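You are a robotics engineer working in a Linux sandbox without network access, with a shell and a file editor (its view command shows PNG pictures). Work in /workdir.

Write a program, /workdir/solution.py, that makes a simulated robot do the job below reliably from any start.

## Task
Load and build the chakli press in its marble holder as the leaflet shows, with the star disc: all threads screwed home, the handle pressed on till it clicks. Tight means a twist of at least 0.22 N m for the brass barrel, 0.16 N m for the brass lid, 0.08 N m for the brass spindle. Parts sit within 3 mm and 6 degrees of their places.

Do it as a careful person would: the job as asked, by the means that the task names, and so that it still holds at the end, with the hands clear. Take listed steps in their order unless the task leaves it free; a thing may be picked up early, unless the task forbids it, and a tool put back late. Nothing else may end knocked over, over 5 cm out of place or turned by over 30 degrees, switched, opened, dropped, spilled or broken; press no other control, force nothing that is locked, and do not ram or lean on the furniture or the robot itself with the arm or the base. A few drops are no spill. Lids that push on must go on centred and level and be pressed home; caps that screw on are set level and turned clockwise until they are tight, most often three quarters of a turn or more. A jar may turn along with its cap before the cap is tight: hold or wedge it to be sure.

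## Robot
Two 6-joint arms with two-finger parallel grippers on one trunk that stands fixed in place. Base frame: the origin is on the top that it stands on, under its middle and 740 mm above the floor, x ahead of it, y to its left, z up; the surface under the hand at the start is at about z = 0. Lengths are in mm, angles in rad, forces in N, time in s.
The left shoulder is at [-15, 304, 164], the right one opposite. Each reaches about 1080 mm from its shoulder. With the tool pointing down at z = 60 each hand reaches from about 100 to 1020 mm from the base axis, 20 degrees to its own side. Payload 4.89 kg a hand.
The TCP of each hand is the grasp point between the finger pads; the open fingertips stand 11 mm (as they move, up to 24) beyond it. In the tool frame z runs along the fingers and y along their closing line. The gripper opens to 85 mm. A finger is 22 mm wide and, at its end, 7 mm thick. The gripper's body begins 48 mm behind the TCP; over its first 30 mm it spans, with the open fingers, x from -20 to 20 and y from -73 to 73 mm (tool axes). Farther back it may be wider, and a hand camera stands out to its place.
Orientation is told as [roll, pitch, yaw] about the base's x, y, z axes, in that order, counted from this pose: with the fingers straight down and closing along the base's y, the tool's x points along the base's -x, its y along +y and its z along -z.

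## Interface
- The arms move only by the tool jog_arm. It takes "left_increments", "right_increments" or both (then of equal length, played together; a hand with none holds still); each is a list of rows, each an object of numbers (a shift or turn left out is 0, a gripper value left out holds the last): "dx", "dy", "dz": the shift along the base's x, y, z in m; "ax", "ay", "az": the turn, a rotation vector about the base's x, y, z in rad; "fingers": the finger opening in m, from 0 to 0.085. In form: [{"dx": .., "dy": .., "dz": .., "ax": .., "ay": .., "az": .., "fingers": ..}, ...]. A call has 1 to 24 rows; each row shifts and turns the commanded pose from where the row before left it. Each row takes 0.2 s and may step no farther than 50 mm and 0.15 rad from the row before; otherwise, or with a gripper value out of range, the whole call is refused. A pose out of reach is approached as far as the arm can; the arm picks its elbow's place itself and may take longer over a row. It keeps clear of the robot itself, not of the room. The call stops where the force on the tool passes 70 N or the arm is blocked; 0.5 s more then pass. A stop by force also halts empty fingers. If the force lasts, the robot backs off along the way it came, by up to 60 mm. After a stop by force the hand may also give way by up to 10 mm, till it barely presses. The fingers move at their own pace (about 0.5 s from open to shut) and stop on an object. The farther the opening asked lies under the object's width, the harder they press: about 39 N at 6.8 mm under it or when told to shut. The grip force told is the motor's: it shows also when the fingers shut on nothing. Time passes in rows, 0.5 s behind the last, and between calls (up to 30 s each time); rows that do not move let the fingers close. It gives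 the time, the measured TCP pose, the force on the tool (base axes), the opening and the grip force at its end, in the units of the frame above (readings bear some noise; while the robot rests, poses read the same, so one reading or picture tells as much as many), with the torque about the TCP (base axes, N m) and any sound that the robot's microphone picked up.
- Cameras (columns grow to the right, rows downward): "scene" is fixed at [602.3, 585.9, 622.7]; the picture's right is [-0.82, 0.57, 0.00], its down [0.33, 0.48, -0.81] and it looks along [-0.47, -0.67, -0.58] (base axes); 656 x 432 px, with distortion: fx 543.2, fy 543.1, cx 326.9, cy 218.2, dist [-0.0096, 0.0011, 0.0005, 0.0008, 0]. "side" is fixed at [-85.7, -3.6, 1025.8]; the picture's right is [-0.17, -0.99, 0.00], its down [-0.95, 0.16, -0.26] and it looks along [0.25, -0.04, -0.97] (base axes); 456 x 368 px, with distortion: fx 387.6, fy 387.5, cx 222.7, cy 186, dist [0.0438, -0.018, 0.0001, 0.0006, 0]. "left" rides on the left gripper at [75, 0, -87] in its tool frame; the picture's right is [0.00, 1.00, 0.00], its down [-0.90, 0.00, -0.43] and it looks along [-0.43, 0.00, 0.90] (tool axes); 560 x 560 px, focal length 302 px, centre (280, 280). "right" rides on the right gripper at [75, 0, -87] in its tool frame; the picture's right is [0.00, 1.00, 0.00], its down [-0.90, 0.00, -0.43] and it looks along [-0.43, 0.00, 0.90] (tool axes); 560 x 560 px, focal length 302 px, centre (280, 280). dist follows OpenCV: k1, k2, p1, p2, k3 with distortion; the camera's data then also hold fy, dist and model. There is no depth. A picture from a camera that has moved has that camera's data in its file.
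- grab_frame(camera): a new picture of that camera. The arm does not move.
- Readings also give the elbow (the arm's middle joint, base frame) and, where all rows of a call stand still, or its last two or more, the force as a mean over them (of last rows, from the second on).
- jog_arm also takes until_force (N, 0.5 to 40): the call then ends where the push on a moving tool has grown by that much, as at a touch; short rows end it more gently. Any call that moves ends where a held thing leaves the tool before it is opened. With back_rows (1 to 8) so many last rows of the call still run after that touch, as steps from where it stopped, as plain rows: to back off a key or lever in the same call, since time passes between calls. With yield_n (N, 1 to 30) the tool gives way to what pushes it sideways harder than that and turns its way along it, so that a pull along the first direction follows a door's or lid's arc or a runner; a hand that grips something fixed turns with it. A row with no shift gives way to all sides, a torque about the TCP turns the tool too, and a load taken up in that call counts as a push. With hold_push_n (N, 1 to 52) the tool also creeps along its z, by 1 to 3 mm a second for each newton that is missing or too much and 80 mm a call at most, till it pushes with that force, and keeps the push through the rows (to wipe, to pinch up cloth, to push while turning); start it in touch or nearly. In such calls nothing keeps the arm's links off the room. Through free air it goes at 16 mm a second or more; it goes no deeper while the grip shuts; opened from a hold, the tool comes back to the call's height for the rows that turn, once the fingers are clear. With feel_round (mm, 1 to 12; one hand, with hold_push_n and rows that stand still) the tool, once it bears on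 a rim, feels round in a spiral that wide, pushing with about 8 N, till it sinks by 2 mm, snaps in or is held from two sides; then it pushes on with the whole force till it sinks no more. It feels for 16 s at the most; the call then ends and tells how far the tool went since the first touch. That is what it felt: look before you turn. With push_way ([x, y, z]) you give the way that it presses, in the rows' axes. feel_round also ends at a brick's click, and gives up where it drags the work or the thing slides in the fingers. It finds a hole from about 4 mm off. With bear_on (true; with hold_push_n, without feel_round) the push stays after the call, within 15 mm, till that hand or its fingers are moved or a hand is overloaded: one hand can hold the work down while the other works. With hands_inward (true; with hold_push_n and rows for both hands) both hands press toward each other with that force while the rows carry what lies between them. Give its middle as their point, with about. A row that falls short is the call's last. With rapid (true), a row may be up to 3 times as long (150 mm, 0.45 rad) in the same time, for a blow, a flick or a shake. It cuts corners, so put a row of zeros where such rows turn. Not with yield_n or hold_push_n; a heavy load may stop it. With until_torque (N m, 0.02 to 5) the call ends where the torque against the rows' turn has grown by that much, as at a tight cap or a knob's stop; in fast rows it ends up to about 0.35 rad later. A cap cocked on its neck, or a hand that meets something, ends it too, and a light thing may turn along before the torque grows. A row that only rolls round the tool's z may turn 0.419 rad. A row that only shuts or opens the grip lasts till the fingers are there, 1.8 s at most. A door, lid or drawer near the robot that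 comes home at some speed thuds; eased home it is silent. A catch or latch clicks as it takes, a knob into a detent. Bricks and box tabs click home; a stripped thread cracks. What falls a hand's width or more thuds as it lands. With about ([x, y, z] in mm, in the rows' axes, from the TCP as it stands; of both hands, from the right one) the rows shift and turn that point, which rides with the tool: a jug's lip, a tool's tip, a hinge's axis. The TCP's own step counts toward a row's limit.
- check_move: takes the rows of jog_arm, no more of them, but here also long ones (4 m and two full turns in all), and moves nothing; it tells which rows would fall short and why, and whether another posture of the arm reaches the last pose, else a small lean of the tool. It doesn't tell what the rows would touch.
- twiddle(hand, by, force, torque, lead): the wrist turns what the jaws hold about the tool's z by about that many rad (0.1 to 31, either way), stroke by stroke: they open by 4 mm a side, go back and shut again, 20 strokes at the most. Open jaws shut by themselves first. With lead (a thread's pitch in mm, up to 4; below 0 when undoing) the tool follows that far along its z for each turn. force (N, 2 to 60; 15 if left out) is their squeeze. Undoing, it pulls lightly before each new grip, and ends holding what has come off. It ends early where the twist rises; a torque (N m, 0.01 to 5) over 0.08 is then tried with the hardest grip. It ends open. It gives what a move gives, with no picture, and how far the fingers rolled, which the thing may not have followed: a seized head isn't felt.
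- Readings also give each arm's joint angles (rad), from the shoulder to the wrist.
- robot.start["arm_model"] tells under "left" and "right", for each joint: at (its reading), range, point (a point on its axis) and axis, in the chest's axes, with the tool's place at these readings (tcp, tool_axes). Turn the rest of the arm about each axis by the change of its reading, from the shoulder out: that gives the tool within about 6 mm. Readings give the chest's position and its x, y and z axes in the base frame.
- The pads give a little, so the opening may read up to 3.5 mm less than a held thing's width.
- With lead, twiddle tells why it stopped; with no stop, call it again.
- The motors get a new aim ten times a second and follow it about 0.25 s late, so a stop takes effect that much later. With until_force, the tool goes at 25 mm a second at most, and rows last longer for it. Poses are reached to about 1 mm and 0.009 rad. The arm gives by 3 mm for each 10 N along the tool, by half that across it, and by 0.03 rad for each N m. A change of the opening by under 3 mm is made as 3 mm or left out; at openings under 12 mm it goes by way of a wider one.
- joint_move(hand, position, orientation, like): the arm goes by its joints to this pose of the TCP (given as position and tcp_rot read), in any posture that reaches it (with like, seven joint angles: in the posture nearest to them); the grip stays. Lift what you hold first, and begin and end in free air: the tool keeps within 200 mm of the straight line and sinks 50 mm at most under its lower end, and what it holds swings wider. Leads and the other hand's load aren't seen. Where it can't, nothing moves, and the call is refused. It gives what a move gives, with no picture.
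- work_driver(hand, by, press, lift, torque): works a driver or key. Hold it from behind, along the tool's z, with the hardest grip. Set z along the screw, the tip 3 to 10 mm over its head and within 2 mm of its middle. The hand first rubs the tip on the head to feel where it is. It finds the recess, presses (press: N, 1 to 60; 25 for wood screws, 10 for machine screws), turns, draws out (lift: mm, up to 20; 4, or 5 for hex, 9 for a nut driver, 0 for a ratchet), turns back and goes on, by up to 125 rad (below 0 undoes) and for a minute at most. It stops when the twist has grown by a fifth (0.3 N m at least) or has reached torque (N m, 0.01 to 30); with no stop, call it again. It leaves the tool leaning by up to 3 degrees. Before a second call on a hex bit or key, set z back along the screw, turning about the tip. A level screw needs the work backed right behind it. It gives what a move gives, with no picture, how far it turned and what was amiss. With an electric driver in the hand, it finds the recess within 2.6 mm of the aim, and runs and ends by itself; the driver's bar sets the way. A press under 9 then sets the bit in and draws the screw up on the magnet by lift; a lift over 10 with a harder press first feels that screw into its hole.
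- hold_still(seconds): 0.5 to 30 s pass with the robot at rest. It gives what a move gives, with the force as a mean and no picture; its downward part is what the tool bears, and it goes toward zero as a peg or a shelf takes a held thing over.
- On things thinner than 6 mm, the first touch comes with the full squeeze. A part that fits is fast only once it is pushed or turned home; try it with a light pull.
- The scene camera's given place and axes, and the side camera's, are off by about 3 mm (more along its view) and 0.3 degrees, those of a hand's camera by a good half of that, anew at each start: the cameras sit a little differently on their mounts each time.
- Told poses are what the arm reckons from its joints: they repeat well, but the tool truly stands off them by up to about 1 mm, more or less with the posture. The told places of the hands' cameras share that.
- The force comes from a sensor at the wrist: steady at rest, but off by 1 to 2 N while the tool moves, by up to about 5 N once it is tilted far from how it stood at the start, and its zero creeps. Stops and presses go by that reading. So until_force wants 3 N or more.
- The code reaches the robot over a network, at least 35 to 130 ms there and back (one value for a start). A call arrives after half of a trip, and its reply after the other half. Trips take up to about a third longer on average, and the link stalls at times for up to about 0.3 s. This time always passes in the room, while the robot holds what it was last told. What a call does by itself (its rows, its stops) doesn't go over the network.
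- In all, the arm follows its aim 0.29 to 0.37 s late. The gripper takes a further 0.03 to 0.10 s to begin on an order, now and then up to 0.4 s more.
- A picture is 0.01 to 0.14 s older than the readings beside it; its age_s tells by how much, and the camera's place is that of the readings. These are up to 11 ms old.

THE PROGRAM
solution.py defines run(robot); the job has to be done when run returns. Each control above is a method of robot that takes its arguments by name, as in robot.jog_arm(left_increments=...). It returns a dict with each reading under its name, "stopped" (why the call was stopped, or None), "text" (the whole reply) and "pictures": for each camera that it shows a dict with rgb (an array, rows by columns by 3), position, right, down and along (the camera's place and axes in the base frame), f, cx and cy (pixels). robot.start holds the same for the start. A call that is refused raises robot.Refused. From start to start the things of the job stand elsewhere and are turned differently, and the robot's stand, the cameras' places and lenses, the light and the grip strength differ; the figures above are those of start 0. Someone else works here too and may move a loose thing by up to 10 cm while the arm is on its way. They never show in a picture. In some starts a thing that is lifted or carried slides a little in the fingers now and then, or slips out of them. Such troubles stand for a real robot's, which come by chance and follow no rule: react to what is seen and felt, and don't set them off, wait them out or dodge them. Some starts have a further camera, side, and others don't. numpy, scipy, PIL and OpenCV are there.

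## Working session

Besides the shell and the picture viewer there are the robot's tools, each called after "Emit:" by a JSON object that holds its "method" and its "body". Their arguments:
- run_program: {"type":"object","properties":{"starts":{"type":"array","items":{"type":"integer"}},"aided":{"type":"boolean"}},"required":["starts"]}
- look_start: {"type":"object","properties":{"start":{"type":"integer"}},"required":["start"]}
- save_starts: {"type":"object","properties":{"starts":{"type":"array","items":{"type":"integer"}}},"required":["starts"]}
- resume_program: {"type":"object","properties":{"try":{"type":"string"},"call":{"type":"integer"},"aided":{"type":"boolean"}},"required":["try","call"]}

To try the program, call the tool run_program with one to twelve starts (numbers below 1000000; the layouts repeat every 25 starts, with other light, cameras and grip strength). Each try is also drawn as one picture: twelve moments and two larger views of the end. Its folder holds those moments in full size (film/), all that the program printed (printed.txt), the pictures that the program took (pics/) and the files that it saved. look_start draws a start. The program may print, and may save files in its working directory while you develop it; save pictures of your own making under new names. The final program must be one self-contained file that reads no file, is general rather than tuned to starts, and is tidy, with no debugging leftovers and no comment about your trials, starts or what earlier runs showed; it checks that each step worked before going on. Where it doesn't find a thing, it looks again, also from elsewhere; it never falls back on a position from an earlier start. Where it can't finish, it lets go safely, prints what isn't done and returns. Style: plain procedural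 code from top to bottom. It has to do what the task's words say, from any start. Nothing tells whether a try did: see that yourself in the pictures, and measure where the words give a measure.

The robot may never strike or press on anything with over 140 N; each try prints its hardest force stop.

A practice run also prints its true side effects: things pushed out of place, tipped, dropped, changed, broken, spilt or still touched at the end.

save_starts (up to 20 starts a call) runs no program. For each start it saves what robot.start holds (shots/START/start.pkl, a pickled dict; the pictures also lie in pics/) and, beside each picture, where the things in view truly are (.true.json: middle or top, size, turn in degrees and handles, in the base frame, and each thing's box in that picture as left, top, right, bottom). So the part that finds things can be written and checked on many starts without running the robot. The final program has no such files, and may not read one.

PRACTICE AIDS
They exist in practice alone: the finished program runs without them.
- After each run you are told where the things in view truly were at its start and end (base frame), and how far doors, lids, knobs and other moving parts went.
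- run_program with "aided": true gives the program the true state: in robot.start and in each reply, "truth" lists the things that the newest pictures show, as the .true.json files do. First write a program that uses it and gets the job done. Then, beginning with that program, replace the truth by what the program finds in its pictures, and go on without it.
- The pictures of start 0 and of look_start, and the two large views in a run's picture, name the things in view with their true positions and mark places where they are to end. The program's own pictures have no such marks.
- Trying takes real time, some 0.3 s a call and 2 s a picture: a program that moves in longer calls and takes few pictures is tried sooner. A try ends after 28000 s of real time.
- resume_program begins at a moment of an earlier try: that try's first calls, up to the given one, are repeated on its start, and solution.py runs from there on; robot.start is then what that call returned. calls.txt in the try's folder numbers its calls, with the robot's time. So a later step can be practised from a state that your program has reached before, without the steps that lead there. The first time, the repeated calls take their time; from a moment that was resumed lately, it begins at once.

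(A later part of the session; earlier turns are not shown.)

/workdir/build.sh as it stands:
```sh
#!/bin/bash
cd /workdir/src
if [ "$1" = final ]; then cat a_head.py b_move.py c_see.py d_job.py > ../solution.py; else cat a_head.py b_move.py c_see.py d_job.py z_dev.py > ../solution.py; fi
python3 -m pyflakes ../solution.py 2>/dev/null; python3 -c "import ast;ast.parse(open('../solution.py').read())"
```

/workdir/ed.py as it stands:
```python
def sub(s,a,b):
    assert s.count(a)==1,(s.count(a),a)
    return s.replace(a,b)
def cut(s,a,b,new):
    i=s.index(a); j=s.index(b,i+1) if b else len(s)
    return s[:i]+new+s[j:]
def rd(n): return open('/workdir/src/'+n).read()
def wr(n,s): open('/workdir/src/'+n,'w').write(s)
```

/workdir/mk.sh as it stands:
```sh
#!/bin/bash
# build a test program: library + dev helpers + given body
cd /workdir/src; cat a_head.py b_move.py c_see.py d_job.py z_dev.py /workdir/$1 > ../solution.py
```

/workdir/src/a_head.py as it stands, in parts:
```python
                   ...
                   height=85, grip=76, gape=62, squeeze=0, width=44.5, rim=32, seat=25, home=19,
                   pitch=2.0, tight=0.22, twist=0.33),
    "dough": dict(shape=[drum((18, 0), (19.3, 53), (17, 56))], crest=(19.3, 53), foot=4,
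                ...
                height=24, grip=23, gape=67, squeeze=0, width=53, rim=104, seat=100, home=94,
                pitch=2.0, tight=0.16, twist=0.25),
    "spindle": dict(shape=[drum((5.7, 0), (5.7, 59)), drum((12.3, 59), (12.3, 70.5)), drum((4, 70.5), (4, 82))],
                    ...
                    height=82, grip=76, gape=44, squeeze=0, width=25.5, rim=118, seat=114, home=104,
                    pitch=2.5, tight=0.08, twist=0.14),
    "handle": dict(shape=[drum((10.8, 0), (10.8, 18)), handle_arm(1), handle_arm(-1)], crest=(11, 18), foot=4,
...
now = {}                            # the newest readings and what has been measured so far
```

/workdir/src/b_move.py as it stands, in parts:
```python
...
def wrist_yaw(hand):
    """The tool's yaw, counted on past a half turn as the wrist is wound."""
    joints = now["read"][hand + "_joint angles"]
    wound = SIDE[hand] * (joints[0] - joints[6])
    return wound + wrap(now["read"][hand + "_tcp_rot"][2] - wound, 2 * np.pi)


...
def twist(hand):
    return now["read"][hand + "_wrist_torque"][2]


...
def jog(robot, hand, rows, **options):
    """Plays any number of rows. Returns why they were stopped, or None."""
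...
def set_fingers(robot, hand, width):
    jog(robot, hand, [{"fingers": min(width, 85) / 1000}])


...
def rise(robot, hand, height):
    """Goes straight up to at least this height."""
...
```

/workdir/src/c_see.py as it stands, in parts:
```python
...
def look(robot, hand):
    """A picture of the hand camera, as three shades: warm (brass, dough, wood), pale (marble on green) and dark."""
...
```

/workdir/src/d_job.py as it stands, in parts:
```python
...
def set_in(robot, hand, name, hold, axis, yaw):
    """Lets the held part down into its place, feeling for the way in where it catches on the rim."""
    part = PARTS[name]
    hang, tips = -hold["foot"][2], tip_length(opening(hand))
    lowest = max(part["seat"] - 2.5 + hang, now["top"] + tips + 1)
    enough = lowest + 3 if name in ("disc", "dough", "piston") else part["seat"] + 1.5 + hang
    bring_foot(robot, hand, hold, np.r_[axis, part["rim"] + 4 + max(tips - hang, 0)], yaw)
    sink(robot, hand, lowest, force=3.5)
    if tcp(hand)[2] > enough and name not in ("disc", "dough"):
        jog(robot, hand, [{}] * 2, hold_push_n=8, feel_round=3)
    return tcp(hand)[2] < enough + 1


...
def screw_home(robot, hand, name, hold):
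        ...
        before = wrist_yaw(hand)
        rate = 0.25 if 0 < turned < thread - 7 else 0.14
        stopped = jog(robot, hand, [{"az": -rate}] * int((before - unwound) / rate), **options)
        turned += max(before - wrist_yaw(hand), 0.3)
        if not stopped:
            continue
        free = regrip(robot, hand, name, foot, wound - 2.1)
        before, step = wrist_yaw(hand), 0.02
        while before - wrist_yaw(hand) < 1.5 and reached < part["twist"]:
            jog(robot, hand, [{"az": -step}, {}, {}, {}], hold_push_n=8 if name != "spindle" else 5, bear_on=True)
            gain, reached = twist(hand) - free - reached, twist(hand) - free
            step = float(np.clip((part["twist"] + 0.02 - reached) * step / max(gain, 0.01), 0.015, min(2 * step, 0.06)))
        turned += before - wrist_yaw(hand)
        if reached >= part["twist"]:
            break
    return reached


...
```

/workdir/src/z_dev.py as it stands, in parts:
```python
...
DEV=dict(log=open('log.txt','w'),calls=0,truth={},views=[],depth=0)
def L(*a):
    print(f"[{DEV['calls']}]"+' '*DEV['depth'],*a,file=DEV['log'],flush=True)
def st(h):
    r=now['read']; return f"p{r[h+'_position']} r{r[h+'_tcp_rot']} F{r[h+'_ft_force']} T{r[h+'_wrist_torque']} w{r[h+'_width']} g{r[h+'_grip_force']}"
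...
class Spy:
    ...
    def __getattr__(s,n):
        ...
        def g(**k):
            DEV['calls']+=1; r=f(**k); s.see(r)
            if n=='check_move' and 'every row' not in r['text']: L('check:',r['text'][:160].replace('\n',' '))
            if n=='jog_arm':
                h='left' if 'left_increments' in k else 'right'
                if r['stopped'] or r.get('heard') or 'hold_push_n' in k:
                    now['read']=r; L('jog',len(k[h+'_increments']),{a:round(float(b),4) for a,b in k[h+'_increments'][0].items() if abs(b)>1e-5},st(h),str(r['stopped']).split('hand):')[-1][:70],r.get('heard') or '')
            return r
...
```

```bash
cd /workdir && cat > tb.py <<'E'

def run(robot):
    robot=Spy(robot); now.update(read=robot.start,fix={'left':np.zeros(6)},top=186,holder=np.array([138,4.8,0]),carry=None)
    h='left'
    print(st(h))
    for k in range(30):
        jog(robot,h,[{'az':-0.03},{},{},{}],hold_push_n=5,bear_on=True); print(k,now['read'][h+'_tcp_rot'][2],twist(h),now['read'].get('heard'),now['read']['stopped'])
    set_fingers(robot,h,45); rise(robot,h,260); look(robot,h)
E
./mk.sh tb.py
```

```text
(no output)
```

Emit:
{"method": "resume_program", "body": {"try": "022_start1", "call": 356, "aided": true}}

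```text
start 1: the program ran to its end; ended at 639 s after 33 calls; force stops 0; side effects: none; picture: runs/023_start1/film.png
truly, at the start (base frame, mm): marble holder middle [189.0, -9.0, 11.0], turned -58.0 degrees; brass ring middle [241.0, 273.0, 13.0], turned -88.0 degrees; star disc middle [133.0, 227.0, 15.0], turned -88.0 degrees; chilled dough log middle [260.0, -174.0, 32.0], turned -92.0 degrees; brass piston middle [183.0, -171.0, 16.0], turned -92.0 degrees; brass barrel middle [244.0, 186.0, 47.0], turned -88.0 degrees; brass lid middle [176.0, -261.0, 16.0], turned -92.0 degrees; brass spindle middle [256.0, -267.0, 45.0], turned -92.0 degrees; wooden handle middle [103.0, -216.0, 13.0], turned -92.0 degrees; press leaflet middle [455.0, 19.0, 133.0], turned -94.0 degrees; spindle tray middle [183.0, -219.0, 13.0], turned -92.0 degrees
truly, at the end (base frame, mm): marble holder middle [188.0, -8.0, 11.0], turned -59.0 degrees; brass ring middle [188.0, -8.0, 23.0], turned -121.0 degrees; star disc middle [187.0, -8.0, 18.0], turned -91.0 degrees; chilled dough log middle [187.0, -8.0, 47.0], turned -96.0 degrees; brass piston middle [187.0, -8.0, 87.0], turned -95.0 degrees; brass barrel middle [188.0, -8.0, 61.0], turned -104.0 degrees; brass lid middle [188.0, -8.0, 106.0], turned -99.0 degrees; brass spindle middle [188.0, -8.0, 145.0], turned -99.0 degrees; wooden handle middle [103.0, -216.0, 13.0], turned -92.0 degrees; ribbon disc middle [111.0, 171.0, 15.0], turned -88.0 degrees; press leaflet middle [455.0, 19.0, 133.0], turned -94.0 degrees; spindle tray middle [183.0, -219.0, 13.0], turned -92.0 degrees; disc tray middle [180.0, 229.0, 7.0], turned -88.0 degrees; sev disc middle [106.0, 281.0, 15.0], turned -88.0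 degrees
p[188.2, -8.2, 181.0] r[0.0, -0.004, -0.92] F[1.7, 0.6, 5.2] T[0.1, -0.1, 0.4] w25.2 g34.0
0 -0.949 0.44 None None
1 -0.972 0.47 None None
2 -1.007 0.38 None None
3 -1.042 0.35 None None
4 -1.071 0.34 None None
5 -1.098 0.33 None None
6 -1.131 0.31 None None
7 -1.164 0.27 None None
8 -1.196 0.26 None None
9 -1.223 0.22 None None
10 -1.253 0.22 None None
11 -1.284 0.18 None None
12 -1.316 0.16 None None
13 -1.349 0.1 None None
14 -1.375 0.13 None None
15 -1.408 0.19 None None
16 -1.436 0.27 None None
17 -1.461 0.33 None None
18 -1.489 0.45 None None
19 -1.52 0.46 None None
20 -1.554 0.33 None None
21 -1.581 0.37 None None
22 -1.611 0.37 None None
23 -1.642 0.34 None None
24 -1.668 0.31 None None
25 -1.707 0.3 None None
26 -1.735 0.27 None None
27 -1.763 0.25 None None
28 -1.791 0.22 None None
29 -1.825 0.2 None None
```

```bash
cd /workdir && cat > e1.py <<'E'
from ed import *
s=rd('a_head.py')
s=sub(s,"tight=0.22, twist=0.33","tight=0.22, twist=0.36")
s=sub(s,"tight=0.16, twist=0.25","tight=0.16, twist=0.29")
s=sub(s,"tight=0.08, twist=0.14","tight=0.08, twist=0.17")
wr('a_head.py',s)
s=rd('d_job.py')
s=sub(s,'''    lowest = max(part["seat"] - 2.5 + hang, now["top"] + tips + 1)
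''','''    lowest = part["seat"] - 2.5 + hang
    if name in ("ring", "disc", "dough", "piston"):
        lowest = max(lowest, now["top"] + tips + 1)
''')
s=sub(s,'''while before - wrist_yaw(hand) < 1.5 and reached < part["twist"]:''','''while before - wrist_yaw(hand) < 0.6 and reached < part["twist"]:''')
s=sub(s,'''        if reached >= part["twist"]:
            break''','''        if reached >= 1.3 * part["tight"]:
            break''')
wr('d_job.py',s)
s=rd('z_dev.py')
s=sub(s,'''            if n=='jog_arm':''','''            if 'hardest press' in r['text']:
                t=r['text']; t=t[t.index('hardest press'):].split('\\n')[0][:90]
                if t!=DEV.get('press'): DEV['press']=t; L('PRESS',t)
            if n=='jog_arm':''')
wr('z_dev.py',s)
E
python3 e1.py && ./build.sh && cat > lg.sh <<'E'
#!/bin/bash
# brief of a run's logs
for d in /workdir/runs/$1_start*; do echo "--- $(basename $d): $(grep -E 'tightened' $d/printed.txt | awk '{printf $4" "}') $(tail -1 $d/printed.txt | cut -c1-150) $(tail -1 $d/log.txt) feel:$(grep -c 'jog 2 {}' $d/log.txt)"; grep -E "MOVED|FAILED|thud|crack|left the tool|follow_slide False|set_in False|take \w+ None|aim \(None|calibrate False|Traceback|Error|PRESS|NOTE" $d/log.txt | cut -c1-190 | head -${2:-12}; done
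E
chmod +x lg.sh
```

```text
(no output)
```

Emit:
{"method": "run_program", "body": {"starts": [5,7,8,9,11,12,13,14], "aided": true}}

```text
start 5: the program ran to its end; ended at 111 s after 87 calls; force stops 0; side effects: none; picture: runs/024_start5/film.png
truly, at the start (base frame, mm): marble holder middle [174.0, -14.0, 11.0], turned -111.0 degrees; brass ring middle [235.0, 267.0, 13.0], turned -86.0 degrees; star disc middle [130.0, 217.0, 15.0], turned -86.0 degrees; chilled dough log middle [238.0, -172.0, 32.0], turned -85.0 degrees; brass piston middle [161.0, -178.0, 16.0], turned -85.0 degrees; brass barrel middle [242.0, 180.0, 47.0], turned -86.0 degrees; brass lid middle [165.0, -268.0, 16.0], turned -85.0 degrees; brass spindle middle [245.0, -265.0, 45.0], turned -85.0 degrees; wooden handle middle [87.0, -232.0, 13.0], turned -85.0 degrees; press leaflet middle [480.0, -27.0, 133.0], turned -95.0 degrees
truly, at the end (base frame, mm): marble holder middle [176.0, -15.0, 11.0], turned -112.0 degrees; brass ring middle [173.0, 14.0, 31.0], turned -103.0 degrees; star disc middle [130.0, 217.0, 15.0], turned -86.0 degrees; chilled dough log middle [238.0, -172.0, 32.0], turned -85.0 degrees; brass piston middle [161.0, -178.0, 16.0], turned -85.0 degrees; brass barrel middle [242.0, 180.0, 47.0], turned -86.0 degrees; brass lid middle [165.0, -268.0, 16.0], turned -85.0 degrees; brass spindle middle [245.0, -265.0, 45.0], turned -85.0 degrees; wooden handle middle [87.0, -232.0, 13.0], turned -85.0 degrees; disc tray middle [176.0, 220.0, 7.0], turned -86.0 degrees; sev disc middle [101.0, 270.0, 15.0], turned -86.0 degrees; ribbon disc middle [109.0, 160.0, 15.0], turned -86.0 degrees; napkin middle [315.0, 493.0, 20.0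], its own corners [[324.0, 507.0, 1.0], [218.0, 437.0, 3.0], [215.0, 533.0, 8.0], [319.0, 468.0, 54.0]], 19% lying open; press leaflet middle [480.0, -27.0, 133.0], turned -95.0 degrees
Stopped at the ring: it could not be found or gripped. Not done: ring, disc, barrel, dough, piston, lid, spindle, handle.

start 7: the program ran to its end; ended at 705 s after 413 calls; force stops 0; side effects: none; picture: runs/024_start7/film.png
truly, at the start (base frame, mm): marble holder middle [146.0, 2.0, 11.0], turned -89.0 degrees; brass ring middle [172.0, 279.0, 13.0], turned -94.0 degrees; star disc middle [61.0, 244.0, 15.0], turned -94.0 degrees; chilled dough log middle [202.0, -170.0, 32.0], turned -78.0 degrees; brass piston middle [127.0, -186.0, 16.0], turned -78.0 degrees; brass barrel middle [167.0, 193.0, 47.0], turned -94.0 degrees; brass lid middle [143.0, -275.0, 16.0], turned -78.0 degrees; brass spindle middle [222.0, -261.0, 45.0], turned -78.0 degrees; wooden handle middle [61.0, -249.0, 13.0], turned -78.0 degrees; press leaflet middle [406.0, 23.0, 133.0], turned -93.0 degrees; spindle tray middle [139.0, -232.0, 13.0], turned -78.0 degrees
truly, at the end (base frame, mm): marble holder middle [147.0, 2.0, 11.0], turned -89.0 degrees; brass ring middle [147.0, 2.0, 23.0], turned -87.0 degrees; star disc middle [147.0, 2.0, 18.0], turned -93.0 degrees; chilled dough log middle [148.0, 2.0, 47.0], turned -79.0 degrees; brass piston middle [148.0, 2.0, 87.0], turned -75.0 degrees; brass barrel middle [147.0, 2.0, 61.0], turned -102.0 degrees; brass lid middle [147.0, 2.0, 106.0], turned -91.0 degrees; brass spindle middle [147.0, 2.0, 145.0], turned -88.0 degrees; wooden handle middle [147.0, 2.0, 183.0], turned -88.0 degrees; press leaflet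 middle [406.0, 23.0, 133.0], turned -93.0 degrees; ribbon disc middle [33.0, 191.0, 15.0], turned -94.0 degrees; spindle tray middle [139.0, -233.0, 13.0], turned -78.0 degrees; disc tray middle [108.0, 241.0, 7.0], turned -94.0 degrees; sev disc middle [39.0, 301.0, 15.0], turned -94.0 degrees
ring: top felt at 32.0 mm, should be 32
disc: top felt at 18.8 mm, should be 19
barrel: tightened with 0.42 N m
barrel: top felt at 104.1 mm, should be 104
piston: top felt at 99.7 mm, should be 99
lid: tightened with 0.47 N m
lid: top felt at 118.1 mm, should be 118
spindle: tightened with 0.18 N m
spindle: top felt at 186.1 mm, should be 186
handle: top felt at 192.5 mm, should be 192
The press is loaded and built.

start 8: the program ran to its end; ended at 153 s after 81 calls; force stops 0; side effects: none; picture: runs/024_start8/film.png
truly, at the start (base frame, mm): marble holder middle [152.0, -25.0, 11.0], turned -94.0 degrees; brass ring middle [180.0, 269.0, 13.0], turned -90.0 degrees; star disc middle [71.0, 227.0, 15.0], turned -90.0 degrees; chilled dough log middle [188.0, -169.0, 32.0], turned -84.0 degrees; brass piston middle [111.0, -177.0, 16.0], turned -84.0 degrees; brass barrel middle [180.0, 182.0, 47.0], turned -90.0 degrees; brass lid middle [117.0, -267.0, 16.0], turned -84.0 degrees; brass spindle middle [197.0, -262.0, 45.0], turned -84.0 degrees; wooden handle middle [38.0, -232.0, 13.0], turned -84.0 degrees; press leaflet middle [402.0, 3.0, 133.0], turned -96.0 degrees; spindle tray middle [118.0, -224.0, 13.0], turned -84.0 degrees
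truly, at the end (base frame, mm): marble holder middle [151.0, -27.0, 11.0], turned -94.0 degrees; brass ring middle [180.0, 268.0, 13.0], turned -90.0 degrees; star disc middle [71.0, 227.0, 15.0], turned -90.0 degrees; chilled dough log middle [188.0, -169.0, 32.0], turned -84.0 degrees; brass piston middle [111.0, -177.0, 16.0], turned -84.0 degrees; brass barrel middle [180.0, 182.0, 47.0], turned -90.0 degrees; brass lid middle [117.0, -267.0, 16.0], turned -84.0 degrees; brass spindle middle [197.0, -262.0, 45.0], turned -84.0 degrees; wooden handle middle [38.0, -232.0, 13.0], turned -84.0 degrees; disc tray middle [118.0, 227.0, 7.0], turned -90.0 degrees; sev disc middle [46.0, 282.0, 15.0], turned -90.0 degrees; ribbon disc middle [46.0, 172.0, 15.0], turned -90.0 degrees; napkin middle [265.0, 493.0, 20.0], its own corners [[274.0, 507.0, 1.0], [168.0, 437.0, 3.0], [165.0, 533.0, 8.0], [269.0, 468.0, 54.0]], 19% lying open; press leaflet middle [402.0, 3.0, 133.0], turned -96.0 degrees
Stopped at the ring: it would not go into its place. Not done: ring, disc, barrel, dough, piston, lid, spindle, handle.

start 9: the program ran to its end; ended at 682 s after 422 calls; force stops 0; side effects: press dough broken; picture: runs/024_start9/film.png
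truly, at the start (base frame, mm): marble holder middle [136.0, 11.0, 11.0], turned -92.0 degrees; brass ring middle [187.0, 266.0, 13.0], turned -89.0 degrees; star disc middle [78.0, 223.0, 15.0], turned -89.0 degrees; chilled dough log middle [197.0, -171.0, 32.0], turned -91.0 degrees; brass piston middle [120.0, -169.0, 16.0], turned -91.0 degrees; brass barrel middle [188.0, 179.0, 47.0], turned -89.0 degrees; brass lid middle [115.0, -259.0, 16.0], turned -91.0 degrees; brass spindle middle [195.0, -264.0, 45.0], turned -91.0 degrees; wooden handle middle [41.0, -215.0, 13.0], turned -91.0 degrees; press leaflet middle [400.0, 6.0, 133.0], turned -92.0 degrees; spindle tray middle [121.0, -217.0, 13.0], turned -91.0 degrees
truly, at the end (base frame, mm): marble holder middle [138.0, 10.0, 11.0], turned -93.0 degrees; brass ring middle [138.0, 10.0, 23.0], turned -95.0 degrees; star disc middle [139.0, 10.0, 18.0], turned -95.0 degrees; chilled dough log middle [139.0, 9.0, 47.0], turned -93.0 degrees; brass piston middle [139.0, 11.0, 87.0], turned -90.0 degrees; brass barrel middle [138.0, 10.0, 61.0], turned -102.0 degrees; brass lid middle [138.0, 10.0, 106.0], turned -93.0 degrees; brass spindle middle [138.0, 10.0, 145.0], turned -92.0 degrees; wooden handle middle [138.0, 10.0, 183.0], turned -93.0 degrees; press leaflet middle [400.0, 6.0, 133.0], turned -92.0 degrees; ribbon disc middle [54.0, 168.0, 15.0], turned -89.0 degrees; disc tray middle [125.0, 224.0, 7.0], turned -89.0 degrees; spindle tray middle [121.0, -217.0, 13.0], turned -91.0 degrees; sev disc middle [53.0, 278.0, 15.0], turned -89.0 degrees
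ring: top felt at 32.0 mm, should be 32
disc: top felt at 18.7 mm, should be 19
barrel: tightened with 0.43 N m
barrel: top felt at 103.9 mm, should be 104
piston: top felt at 100.2 mm, should be 99
lid: tightened with 0.40 N m
lid: top felt at 118.3 mm, should be 118
spindle: tightened with 0.29 N m
spindle: top felt at 186.5 mm, should be 186
handle: top felt at 192.5 mm, should be 192
The press is loaded and built.

start 11: the program ran to its end; ended at 654 s after 419 calls; force stops 0; side effects: none; picture: runs/024_start11/film.png
truly, at the start (base frame, mm): marble holder middle [179.0, 2.0, 11.0], turned -109.0 degrees; brass ring middle [220.0, 281.0, 13.0], turned -89.0 degrees; star disc middle [112.0, 237.0, 15.0], turned -89.0 degrees; chilled dough log middle [263.0, -174.0, 32.0], turned -94.0 degrees; brass piston middle [186.0, -169.0, 16.0], turned -94.0 degrees; brass barrel middle [222.0, 194.0, 47.0], turned -89.0 degrees; brass lid middle [176.0, -258.0, 16.0], turned -94.0 degrees; brass spindle middle [256.0, -267.0, 45.0], turned -94.0 degrees; wooden handle middle [105.0, -211.0, 13.0], turned -94.0 degrees; press leaflet middle [481.0, -17.0, 133.0], turned -94.0 degrees; spindle tray middle [184.0, -217.0, 13.0], turned -94.0 degrees
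truly, at the end (base frame, mm): marble holder middle [180.0, 0.0, 11.0], turned -110.0 degrees; brass ring middle [180.0, 0.0, 23.0], turned -112.0 degrees; star disc middle [179.0, 0.0, 18.0], turned -91.0 degrees; chilled dough log middle [179.0, -1.0, 47.0], turned -98.0 degrees; brass piston middle [179.0, 0.0, 87.0], turned -97.0 degrees; brass barrel middle [180.0, 0.0, 61.0], turned -101.0 degrees; brass lid middle [180.0, 0.0, 106.0], turned -96.0 degrees; brass spindle middle [180.0, 0.0, 145.0], turned -95.0 degrees; wooden handle middle [180.0, 0.0, 183.0], turned -109.0 degrees; ribbon disc middle [88.0, 181.0, 15.0], turned -89.0 degrees; press leaflet middle [481.0, -17.0, 133.0], turned -94.0 degrees; spindle tray middle [184.0, -217.0, 13.0], turned -94.0 degrees; disc tray middle [159.0, 238.0, 7.0], turned -89.0 degrees; sev disc middle [86.0, 291.0, 15.0], turned -89.0 degrees
ring: top felt at 32.7 mm, should be 32
disc: top felt at 19.5 mm, should be 19
barrel: tightened with 0.36 N m
barrel: top felt at 104.8 mm, should be 104
piston: top felt at 100.1 mm, should be 99
lid: tightened with 0.39 N m
lid: top felt at 118.2 mm, should be 118
spindle: tightened with 0.40 N m
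spindle: top felt at 186.1 mm, should be 186
handle: top felt at 192.2 mm, should be 192
The press is loaded and built.

start 12: the program ran to its end; ended at 658 s after 369 calls; force stops 0; side effects: none; picture: runs/024_start12/film.png
truly, at the start (base frame, mm): marble holder middle [151.0, -10.0, 11.0], turned -100.0 degrees; brass ring middle [166.0, 287.0, 13.0], turned -84.0 degrees; star disc middle [62.0, 234.0, 15.0], turned -84.0 degrees; chilled dough log middle [196.0, -185.0, 32.0], turned -87.0 degrees; brass piston middle [120.0, -190.0, 16.0], turned -87.0 degrees; brass barrel middle [175.0, 200.0, 47.0], turned -84.0 degrees; brass lid middle [122.0, -280.0, 16.0], turned -87.0 degrees; brass spindle middle [202.0, -278.0, 45.0], turned -87.0 degrees; wooden handle middle [45.0, -242.0, 13.0], turned -87.0 degrees; press leaflet middle [421.0, -19.0, 133.0], turned -85.0 degrees; spindle tray middle [124.0, -237.0, 13.0], turned -87.0 degrees
truly, at the end (base frame, mm): marble holder middle [152.0, -10.0, 11.0], turned -101.0 degrees; brass ring middle [151.0, -10.0, 23.0], turned -102.0 degrees; star disc middle [151.0, -11.0, 18.0], turned -83.0 degrees; chilled dough log middle [151.0, -10.0, 47.0], turned -83.0 degrees; brass piston middle [151.0, -10.0, 87.0], turned -79.0 degrees; brass barrel middle [151.0, -10.0, 61.0], turned -94.0 degrees; brass lid middle [151.0, -10.0, 106.0], turned -86.0 degrees; brass spindle middle [305.0, -135.0, 11.0], turned 86.0 degrees; wooden handle middle [45.0, -242.0, 13.0], turned -87.0 degrees; press leaflet middle [421.0, -19.0, 133.0], turned -85.0 degrees; ribbon disc middle [43.0, 177.0, 15.0], turned -84.0 degrees; spindle tray middle [124.0, -237.0, 13.0], turned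 -87.0 degrees; disc tray middle [109.0, 239.0, 7.0], turned -84.0 degrees; sev disc middle [32.0, 286.0, 15.0], turned -84.0 degrees
ring: top felt at 31.8 mm, should be 32
disc: top felt at 18.7 mm, should be 19
barrel: tightened with 0.38 N m
barrel: top felt at 104.0 mm, should be 104
piston: top felt at 99.9 mm, should be 99
lid: tightened with 0.30 N m
lid: top felt at 118.2 mm, should be 118
spindle: tightened with 0.00 N m
Stopped at the spindle: it did not get tight. Not done: spindle, handle.

start 13: the program ran to its end; ended at 691 s after 408 calls; force stops 0; side effects: none; picture: runs/024_start13/film.png
truly, at the start (base frame, mm): marble holder middle [143.0, 15.0, 11.0], turned -103.0 degrees; brass ring middle [183.0, 269.0, 13.0], turned -92.0 degrees; star disc middle [72.0, 231.0, 15.0], turned -92.0 degrees; chilled dough log middle [197.0, -171.0, 32.0], turned -84.0 degrees; brass piston middle [120.0, -178.0, 16.0], turned -84.0 degrees; brass barrel middle [180.0, 182.0, 47.0], turned -92.0 degrees; brass lid middle [126.0, -268.0, 16.0], turned -84.0 degrees; brass spindle middle [206.0, -263.0, 45.0], turned -84.0 degrees; wooden handle middle [47.0, -233.0, 13.0], turned -84.0 degrees; press leaflet middle [430.0, -25.0, 133.0], turned -91.0 degrees; spindle tray middle [127.0, -226.0, 13.0], turned -84.0 degrees
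truly, at the end (base frame, mm): marble holder middle [142.0, 15.0, 11.0], turned -104.0 degrees; brass ring middle [142.0, 14.0, 23.0], turned -105.0 degrees; star disc middle [142.0, 13.0, 18.0], turned -94.0 degrees; chilled dough log middle [142.0, 15.0, 47.0], turned -77.0 degrees; brass piston middle [142.0, 15.0, 87.0], turned -81.0 degrees; brass barrel middle [142.0, 14.0, 61.0], turned -102.0 degrees; brass lid middle [142.0, 14.0, 106.0], turned -84.0 degrees; brass spindle middle [142.0, 14.0, 145.0], turned -84.0 degrees; wooden handle middle [142.0, 14.0, 183.0], turned -103.0 degrees; ribbon disc middle [45.0, 177.0, 15.0], turned -92.0 degrees; press leaflet middle [430.0, -25.0, 133.0], turned -91.0 degrees; disc tray middle [119.0, 229.0, 7.0], turned -92.0 degrees; spindle tray middle [127.0, -226.0, 13.0], turned -84.0 degrees; sev disc middle [49.0, 287.0, 15.0], turned -92.0 degrees
ring: top felt at 31.8 mm, should be 32
disc: top felt at 19.0 mm, should be 19
barrel: tightened with 0.37 N m
barrel: top felt at 104.0 mm, should be 104
piston: top felt at 100.5 mm, should be 99
lid: tightened with 0.36 N m
lid: top felt at 118.2 mm, should be 118
spindle: tightened with 0.17 N m
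spindle: top felt at 186.2 mm, should be 186
handle: top felt at 192.4 mm, should be 192
The press is loaded and built.

start 14: the program ran to its end; ended at 647 s after 436 calls; force stops 0; side effects: none; picture: runs/024_start14/film.png
truly, at the start (base frame, mm): marble holder middle [178.0, 9.0, 11.0], turned -89.0 degrees; brass ring middle [219.0, 265.0, 13.0], turned -86.0 degrees; star disc middle [113.0, 216.0, 15.0], turned -86.0 degrees; chilled dough log middle [236.0, -179.0, 32.0], turned -87.0 degrees; brass piston middle [159.0, -183.0, 16.0], turned -87.0 degrees; brass barrel middle [224.0, 178.0, 47.0], turned -86.0 degrees; brass lid middle [161.0, -273.0, 16.0], turned -87.0 degrees; brass spindle middle [241.0, -272.0, 45.0], turned -87.0 degrees; wooden handle middle [83.0, -235.0, 13.0], turned -87.0 degrees; press leaflet middle [462.0, 1.0, 133.0], turned -88.0 degrees; spindle tray middle [163.0, -231.0, 13.0], turned -87.0 degrees
truly, at the end (base frame, mm): marble holder middle [178.0, 9.0, 11.0], turned -89.0 degrees; brass ring middle [178.0, 9.0, 23.0], turned -91.0 degrees; star disc middle [178.0, 9.0, 18.0], turned -88.0 degrees; chilled dough log middle [179.0, 9.0, 47.0], turned -86.0 degrees; brass piston middle [179.0, 9.0, 87.0], turned -86.0 degrees; brass barrel middle [178.0, 9.0, 61.0], turned -99.0 degrees; brass lid middle [178.0, 9.0, 106.0], turned -82.0 degrees; brass spindle middle [178.0, 9.0, 145.0], turned -81.0 degrees; wooden handle middle [178.0, 9.0, 183.0], turned -88.0 degrees; ribbon disc middle [91.0, 159.0, 15.0], turned -86.0 degrees; press leaflet middle [462.0, 1.0, 133.0], turned -88.0 degrees; disc tray middle [159.0, 219.0, 7.0], turned -86.0 degrees; spindle tray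 middle [163.0, -231.0, 13.0], turned -87.0 degrees; sev disc middle [84.0, 269.0, 15.0], turned -86.0 degrees
ring: top felt at 32.1 mm, should be 32
disc: top felt at 18.8 mm, should be 19
barrel: tightened with 0.38 N m
barrel: top felt at 104.2 mm, should be 104
piston: top felt at 99.7 mm, should be 99
lid: tightened with 0.42 N m
lid: top felt at 117.9 mm, should be 118
spindle: tightened with 0.34 N m
spindle: top felt at 186.1 mm, should be 186
handle: top felt at 192.0 mm, should be 192
The press is loaded and built.
```

```bash
cd /workdir; ./lg.sh 024 8; echo; cut -c1-230 runs/024_start5/log.txt | sed -n 4,45p
```

```text
--- 024_start11: 0.36 0.39 0.40  The press is loaded and built. [419] END t 654.1 feel:1
[372]   !!MOVED wooden handle [105.0, -211.0, 13.0] -94.0 -> [193.0, -199.0, 13.0] -90.0 0 [4.0, 22.0]
--- 024_start12: 0.38 0.30 0.00  Stopped at the spindle: it did not get tight. Not done: spindle, handle. [369] END t 657.5 feel:2
[106]  !!MOVED brass ring [152.0, -10.0, 24.0] -100.0 -> [152.0, -10.0, 23.0] -100.0 0 [14.0, 32.0]
[106]  !!MOVED star disc [152.0, -11.0, 19.0] -82.0 -> [152.0, -11.0, 18.0] -82.0 0 [17.0, 19.0]
[319]  jog 1 {'fingers': 0.0355} p[153.0, -12.2, 192.6] r[0.0, -0.141, 2.464] F[0.5, -0.3, -0.4] T[0.06, 0.09, 0.0] w36.0 g0.1 None thud
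--- 024_start13: 0.37 0.36 0.17  The press is loaded and built. [408] END t 690.7 feel:1
--- 024_start14: 0.38 0.42 0.34  The press is loaded and built. [436] END t 647.2 feel:1
[235] jog 6 {'dz': 0.02} p[159.9, -271.8, 135.2] r[0.005, 0.002, -1.571] F[-0.2, 0.2, 0.3] T[0.0, -0.01, -0.03] w0.0 g29.5  the held thing left the tool; the commanded pose is now the measur
[239] follow_slide False foot [  0.2   0.  -22.8] lean -0.000 p[177.3, -65.3, 147.2] r[-0.004, 0.0, -1.573] F[-0.4, -0.3, 0.3] T[0.04, -0.06, -0.03] w0.0 g29.9
--- 024_start5:  Stopped at the ring: it could not be found or gripped. Not done: ring, disc, barrel, dough, piston, lid, spindle, handle. [87] END t 110.8 feel:1
[45] set_in False foot [175.16 -15.92  18.48]
[48]  jog 5 {'dy': 0.0075, 'ax': -0.013, 'ay': 0.0041, 'az': 0.0371} p[173.7, 54.0, 137.8] r[0.002, -0.01, 1.538] F[-0.7, -0.2, 0.9] T[0.03, -0.12, 0.0] w0.0 g28.5  the held thing left the t
[48] move FAILED [173.66  60.56 137.91] 1.5707963267948966 p[173.7, 54.0, 137.8] r[0.002, -0.01, 1.538] F[-0.7, -0.2, 0.9] T[0.03, -0.12, 0.0] w0.0 g28.5
[49] follow_slide False foot [ -1.32   0.   -27.91] lean 0.145 p[173.7, 54.0, 137.8] r[0.002, -0.01, 1.538] F[-0.7, -0.2, 0.9] T[0.03, -0.12, 0.0] w0.0 g28.5
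[86] take ring None p[255.1, 288.3, 134.3] r[-0.002, 0.0, 1.571] F[-0.3, -0.2, -0.2] T[0.03, -0.08, -0.01] w68.4 g0.2 TRUE (array([-274.28,   82.36, -112.14]), 0)
--- 024_start7: 0.42 0.47 0.18  The press is loaded and built. [413] END t 704.9 feel:3
--- 024_start8:  Stopped at the ring: it would not go into its place. Not done: ring, disc, barrel, dough, piston, lid, spindle, handle. [81] END t 153.1 feel:4
[44] set_in False foot [151.08 -26.83  18.61]
[54] set_in False foot [149.79 -27.3   17.3 ]
[63] set_in False foot [150.85 -26.72  17.3 ]
[72] set_in False foot [150.36 -27.62  17.  ]
--- 024_start9: 0.43 0.40 0.29  The press is loaded and built. [422] END t 682.1 feel:2
[45] set_in False foot [137.71  -0.33  19.43]
[54] set_in False foot [138.35   6.07  17.91]
[190]  jog 1 {'fingers': 0.0315} p[197.4, -170.4, 67.6] r[-0.002, 0.0, -1.567] F[-0.6, 0.3, 0.7] T[-0.08, -0.11, 0.0] w31.9 g2.0  the held thing left the tool; the commanded pose is now the 

[20] ===== ring t 37.2
[25]  sightings ring [(0.87, [235.9, 266.0], 34.7), (0.87, [235.9, 266.0], 34.8), (0.68, [263.6, 175.0], 39.6)] TRUE ([235.0, 267.0, 13.0], -86.0, 0, [4.0, 22.0])
[28]  sightings ring [(1.0, [234.9, 266.2], 33.8), (1.0, [234.9, 266.2], 33.8), (0.96, [234.9, 266.2], -26.1)] TRUE ([235.0, 267.0, 13.0], -86.0, 0, [4.0, 22.0])
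[34]  sink False to 34.0 p[235.2, 266.2, 33.6] r[0.0, 0.0, 1.634] F[-0.7, -0.2, 1.4] T[0.03, -0.09, 0.02] w68.0 g0.1
[36]  seen_hold ring [ 1.38 -1.49 -7.  ] TRUE (array([  0.76,   0.05, -29.7 ]), 0)
[36] take ring (array([ -0.08,   0.  , -29.7 ]), 0.0) p[235.1, 266.2, 33.7] r[0.0, -0.002, 1.634] F[-0.6, -0.2, 1.0] T[0.03, -0.08, 0.0] w54.0 g39.0 TRUE (array([  0.76,   0.05, -29.7 ]), 0)
[40] sightings holder [(1.0, [173.7, -14.4], -0.0)] TRUE ([174.0, -14.0, 11.0], -111.0, 0, [0.0, 22.0])
[40]  seen_hold ring [0.14 0.3  1.43] TRUE (array([  0.44,   0.6 , -29.1 ]), 0)
[40] follow_slide True foot [ -1.32   0.   -27.91] lean 0.145 p[173.6, 60.6, 139.1] r[0.0, 0.002, 1.576] F[-0.6, 0.5, -0.8] T[-0.08, -0.08, -0.04] w54.0 g38.5
[40] aim (array([173.66, -14.44]), np.float64(1.1969150785262073)) holder [173.66 -14.44  -0.  ] socket 8.6
[41] bring_foot True miss [-0.52  0.21  0.32]
[43]  bring_foot True miss [ 0.36  0.08 -0.31]
[44]   jog 11 {'dz': -0.0009} p[172.6, -17.4, 47.3] r[0.002, -0.145, 1.19] F[0.2, 0.5, 0.5] T[-0.16, 0.01, 0.0] w54.0 g38.7  the force on the tool changed by as much as was asked; the commanded  
[44]  sink True to 43.1 p[172.6, -17.4, 47.3] r[0.002, -0.145, 1.19] F[0.2, 0.5, 0.5] T[-0.16, 0.01, 0.0] w54.0 g38.7
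[45]  jog 2 {} p[174.3, -18.4, 46.3] r[0.005, -0.141, 1.182] F[1.3, -2.3, -1.7] T[-0.08, -0.26, -0.06] w54.0 g38.4  it sank and bears again, or is held from two sides; the commanded pos 
[45] set_in False foot [175.16 -15.92  18.48]
[48]  jog 5 {'dy': 0.0075, 'ax': -0.013, 'ay': 0.0041, 'az': 0.0371} p[173.7, 54.0, 137.8] r[0.002, -0.01, 1.538] F[-0.7, -0.2, 0.9] T[0.03, -0.12, 0.0] w0.0 g28.5  the held thing left the tool; the commanded pose is now the measu
[48] move FAILED [173.66  60.56 137.91] 1.5707963267948966 p[173.7, 54.0, 137.8] r[0.002, -0.01, 1.538] F[-0.7, -0.2, 0.9] T[0.03, -0.12, 0.0] w0.0 g28.5
[49] sightings holder [(1.0, [175.3, -15.8], 0.0)] TRUE ([176.0, -15.0, 11.0], -112.0, 0, [0.0, 22.0])
[49] follow_slide False foot [ -1.32   0.   -27.91] lean 0.145 p[173.7, 54.0, 137.8] r[0.002, -0.01, 1.538] F[-0.7, -0.2, 0.9] T[0.03, -0.12, 0.0] w0.0 g28.5
[53]  sightings ring [(0.64, [263.1, 175.8], -0.4), (0.61, [263.0, 175.6], 27.5), (0.61, [263.3, 175.9], 44.6)] TRUE ([173.0, 14.0, 31.0], -103.0, 0, [22.0, 40.0])
[56]  sightings ring [] TRUE ([173.0, 14.0, 31.0], -103.0, 0, [22.0, 40.0])
[59]  sightings ring [(0.57, [255.3, 171.9], 42.8)] TRUE ([173.0, 14.0, 31.0], -103.0, 0, [22.0, 40.0])
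[62]  sightings ring [] TRUE ([173.0, 14.0, 31.0], -103.0, 0, [22.0, 40.0])
[65]  sightings ring [(0.8, [175.5, 9.1], 16.2), (0.79, [175.6, 9.0], 16.3), (0.56, [265.0, 196.7], -15.4)] TRUE ([173.0, 14.0, 31.0], -103.0, 0, [22.0, 40.0])
[68]  sightings ring [(0.55, [270.8, 270.8], 7.1), (0.55, [268.6, 269.9], 16.7)] TRUE ([173.0, 14.0, 31.0], -103.0, 0, [22.0, 40.0])
[71]  sightings ring [] TRUE ([173.0, 14.0, 31.0], -103.0, 0, [22.0, 40.0])
[74]  sightings ring [(0.59, [245.6, 189.9], 0.5)] TRUE ([173.0, 14.0, 31.0], -103.0, 0, [22.0, 40.0])
[77]  sightings ring [] TRUE ([173.0, 14.0, 31.0], -103.0, 0, [22.0, 40.0])
[80]  sightings ring [(0.87, [172.8, 13.7], 16.7), (0.84, [172.7, 13.5], 16.0), (0.63, [255.6, 213.7], 74.2)] TRUE ([173.0, 14.0, 31.0], -103.0, 0, [22.0, 40.0])
[83]  sightings ring [] TRUE ([173.0, 14.0, 31.0], -103.0, 0, [22.0, 40.0])
[86]  sightings ring [] TRUE ([173.0, 14.0, 31.0], -103.0, 0, [22.0, 40.0])
[86] take ring None p[255.1, 288.3, 134.3] r[-0.002, 0.0, 1.571] F[-0.3, -0.2, -0.2] T[0.03, -0.08, -0.01] w68.4 g0.2 TRUE (array([-274.28,   82.36, -112.14]), 0)
[87] END t 110.8
```

```bash
cd /workdir && echo "-- 8"; grep -E "seen_hold|follow_slide|take|set_in" runs/024_start8/log.txt | cut -c1-200 | head -8; echo "-- 9"; grep -E "seen_hold|follow_slide|take|set_in" runs/024_start9/log.txt | cut -c1-200 | head -12;  awk '/===== dough/,/===== piston/' runs/024_start9/log.txt | cut -c1-220; echo "-- 12"; awk '/===== spindle/,0' runs/024_start12/log.txt | cut -c1-220 | head -22
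```

```text
-- 8
[35]  seen_hold ring [-0.36  0.03  2.75] TRUE (array([  1.  ,  -0.29, -29.8 ]), 0)
[35] take ring (array([  0.23,   0.  , -29.8 ]), 0.0) p[180.7, 268.0, 33.8] r[0.0, 0.0, 1.557] F[0.0, -0.3, 0.4] T[0.05, -0.01, -0.01] w54.0 g29.0 TRUE (array([  1.  ,  -0.29, -29.8 ]), 0)
[39]  seen_hold ring [-0.06 -2.96  3.53] TRUE (array([  1.15,  -0.55, -33.9 ]), 0)
[39] follow_slide True foot [  0.23   0.   -29.8 ] lean -0.000 p[151.5, 48.9, 139.9] r[0.002, 0.002, 1.574] F[-0.5, 0.0, -1.6] T[0.01, -0.07, -0.01] w54.0 g28.5
[44] set_in False foot [151.08 -26.83  18.61]
[48]  seen_hold ring [-0.51 -2.1   3.68] TRUE (array([  1.25,   0.28, -32.8 ]), 0)
[48] follow_slide True foot [  0.23   0.   -29.8 ] lean -0.000 p[151.3, 49.7, 139.8] r[0.001, -0.002, 1.566] F[-0.2, -0.7, -1.8] T[0.12, -0.04, 0.0] w54.0 g28.9
[54] set_in False foot [149.79 -27.3   17.3 ]
-- 9
[35]  seen_hold ring [-0.8   1.81 14.67] TRUE (array([ -0.76,  -0.55, -29.81]), 0)
[35] take ring (array([ -0.22,  -0.  , -29.8 ]), 0.0) p[186.3, 266.9, 33.8] r[-0.007, 0.007, 1.581] F[0.1, 0.0, 0.3] T[0.0, -0.01, 0.02] w53.9 g32.0 TRUE (array([ -0.76,  -0.55, -29.81]), 0)
[39]  seen_hold ring [0.4  0.84 1.18] TRUE (array([ -0.86,   0.55, -29.8 ]), 1)
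[39] follow_slide True foot [  0.97   0.   -30.78] lean -0.228 p[136.6, 86.9, 139.8] r[0.002, 0.002, 1.564] F[-0.1, 0.2, -2.4] T[-0.03, 0.0, -0.01] w53.9 g31.8
[45] set_in False foot [137.71  -0.33  19.43]
[49]  seen_hold ring [-0.83  2.76 12.79] TRUE (array([  0.08,  -0.38, -29.2 ]), 3)
[49] follow_slide True foot [  0.97   0.   -30.78] lean -0.228 p[135.7, 87.0, 141.2] r[0.004, 0.004, 1.569] F[0.2, -1.0, -1.5] T[0.14, 0.03, -0.01] w53.9 g31.7
[54] set_in False foot [138.35   6.07  17.91]
[58]  seen_hold ring [ 4.73 -4.52  2.5 ] TRUE (array([ -0.7,   0.4, -29.3]), 4)
[58] follow_slide True foot [  6.5   0.  -37.1] lean -0.441 p[137.4, 85.7, 140.3] r[0.0, 0.0, 1.568] F[-0.1, -0.5, -1.7] T[0.09, 0.01, -0.01] w53.9 g31.6
[63] set_in True foot [138.08  10.91  14.88]
[84]  seen_hold disc [-0.23  0.94 -0.76] TRUE (array([ -0.08,  -0.18, -17.8 ]), 1)
[174] ===== dough t 300.3
[179]  sightings dough [(1.0, [197.2, -171.0], 0.0)] TRUE ([197.0, -171.0, 32.0], -91.0, 0, [4.0, 60.0])
[183]  sightings dough [(1.0, [197.3, -170.9], -0.0)] TRUE ([197.0, -171.0, 32.0], -91.0, 0, [4.0, 60.0])
[189]  sink False to 68.0 p[197.4, -170.3, 67.7] r[-0.002, 0.0, -1.567] F[-1.0, 0.0, -0.1] T[-0.01, -0.13, 0.01] w56.3 g0.1
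[190]  jog 1 {'fingers': 0.0315} p[197.4, -170.4, 67.6] r[-0.002, 0.0, -1.567] F[-0.6, 0.3, 0.7] T[-0.08, -0.11, 0.0] w31.9 g2.0  the held thing left the tool; the commanded pose is now the measured  
[191]  seen_hold dough [  6.92 -13.29   9.68] TRUE (array([  0.6 ,  -0.33, -63.6 ]), 0)
[191] take dough (array([  0.53,   0.  , -63.6 ]), 1.567) p[197.4, -170.4, 67.6] r[-0.002, 0.0, -1.567] F[-0.6, 0.3, 0.7] T[-0.08, -0.11, 0.0] w31.9 g2.0 TRUE (array([  0.6 ,  -0.33, -63.6 ]), 0)
[195] sightings holder [(1.0, [138.3, 10.3], -0.0)] TRUE ([138.0, 10.0, 11.0], -93.0, 0, [0.0, 22.0])
[195]  seen_hold dough [  6.28 -14.15   9.77] TRUE (array([  1.2 ,  -0.13, -63.6 ]), 0)
[195] follow_slide True foot [  0.53   0.   -63.6 ] lean 0.000 p[138.2, -64.8, 187.6] r[-0.002, 0.0, -1.567] F[-0.5, -0.7, -0.6] T[0.11, -0.07, 0.0] w31.9 g1.6
[195] aim (array([138.18,  10.57]), -1.5707963267948966) holder [138.31  10.34  -0.  ] socket 27.0
[196] bring_foot True miss [0.35 0.2  0.  ]
[198]  bring_foot True miss [0.55 0.03 0.1 ]
[200]  sink False to 128.2 p[138.8, 10.6, 127.6] r[0.002, 0.002, -1.574] F[-0.5, -0.1, -0.1] T[0.0, -0.06, 0.01] w31.9 g1.8
[200] set_in True foot [138.93  10.19  64.  ]
[202] ===== piston t 341.3
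-- 12
[292] ===== spindle t 488.5
[296]  sightings spindle [(0.8, [202.1, -278.7], 0.0)] TRUE ([202.0, -278.0, 45.0], -87.0, 0, [4.0, 86.0])
[300]  sightings spindle [(1.0, [201.9, -278.6], -0.0)] TRUE ([202.0, -278.0, 45.0], -87.0, 0, [4.0, 86.0])
[306]  sink False to 80.0 p[201.4, -278.6, 80.3] r[0.002, 0.004, -1.569] F[0.6, 0.0, 0.1] T[0.0, 0.07, 0.01] w44.0 g0.1
[308]  seen_hold spindle [ 8.74  1.98 -8.61] TRUE (array([ -0.36,  -0.4 , -76.4 ]), 0)
[308] take spindle (array([  0.45,   0.  , -76.4 ]), 1.569) p[201.4, -278.5, 80.4] r[0.0, 0.004, -1.569] F[0.0, 0.0, 0.6] T[0.03, 0.05, -0.01] w25.7 g39.6 TRUE (array([ -0.36,  -0.4 , -76.4 ]), 0)
[312] sightings holder [(1.0, [151.8, -11.3], -0.0)] TRUE ([152.0, -10.0, 11.0], -101.0, 0, [0.0, 22.0])
[312]  seen_hold spindle [ 0.82  0.82 -1.12] TRUE (array([ -0.96,  -0.13, -75.9 ]), 0)
[312] follow_slide True foot [ -7.47   0.   -77.56] lean 0.135 p[151.1, -86.1, 213.9] r[0.001, 0.004, -1.567] F[0.2, -0.6, -1.3] T[0.11, 0.02, 0.0] w25.7 g40.1
[312] aim (array([151.61, -11.4 ]), -1.5707963267948966) holder [151.79 -11.3    0.  ] socket 20.0
[313] bring_foot True miss [-0.06 -0.56 -0.16]
[315]  bring_foot True miss [-0.13  0.3  -0.04]
[316]   jog 11 {'dz': -0.001} p[151.6, -7.9, 194.0] r[0.0, -0.141, -1.576] F[0.4, 0.2, -0.1] T[-0.02, 0.08, -0.01] w25.7 g40.0  the force on the tool changed by as much as was asked; the commanded  
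[316]  sink True to 189.1 p[151.6, -7.9, 194.0] r[0.0, -0.141, -1.576] F[0.4, 0.2, -0.1] T[-0.02, 0.08, -0.01] w25.7 g40.0
[317]  jog 2 {} p[150.1, -6.1, 192.0] r[0.002, -0.146, -1.571] F[1.7, 0.5, 7.1] T[0.0, 0.0, -0.03] w24.8 g40.2 None 
[317] set_in True foot [150.25  -9.99 114.18]
[318] jog 16 {'az': -0.14} p[152.9, -12.1, 192.6] r[0.0, -0.139, 2.468] F[-0.7, -1.5, 2.8] T[0.05, 0.16, 0.02] w24.8 g40.0 None 
[319]  jog 1 {'fingers': 0.0355} p[153.0, -12.2, 192.6] r[0.0, -0.141, 2.464] F[0.5, -0.3, -0.4] T[0.06, 0.09, 0.0] w36.0 g0.1 None thud
[324] regrip free -0.01 p[151.6, -11.6, 189.4] r[-0.005, 0.004, 1.506] F[0.1, -0.1, -0.5] T[0.01, 0.0, -0.02] w0.0 g32.4
[325] jog 21 {'az': -0.25} p[151.7, -12.2, 158.0] r[-0.007, 0.0, 2.534] F[0.6, 0.1, -0.4] T[-0.03, 0.08, 0.0] w0.0 g31.8 None 
[330] regrip free -0.02 p[151.8, -10.8, 186.8] r[-0.001, 0.0, 1.499] F[0.7, 0.0, -0.8] T[0.0, 0.11, -0.02] w0.0 g32.2
[331] jog 21 {'az': -0.25} p[151.8, -10.9, 152.2] r[-0.009, -0.001, 2.534] F[0.6, -0.2, -0.4] T[0.05, 0.08, 0.0] w0.0 g32.4 None 
```

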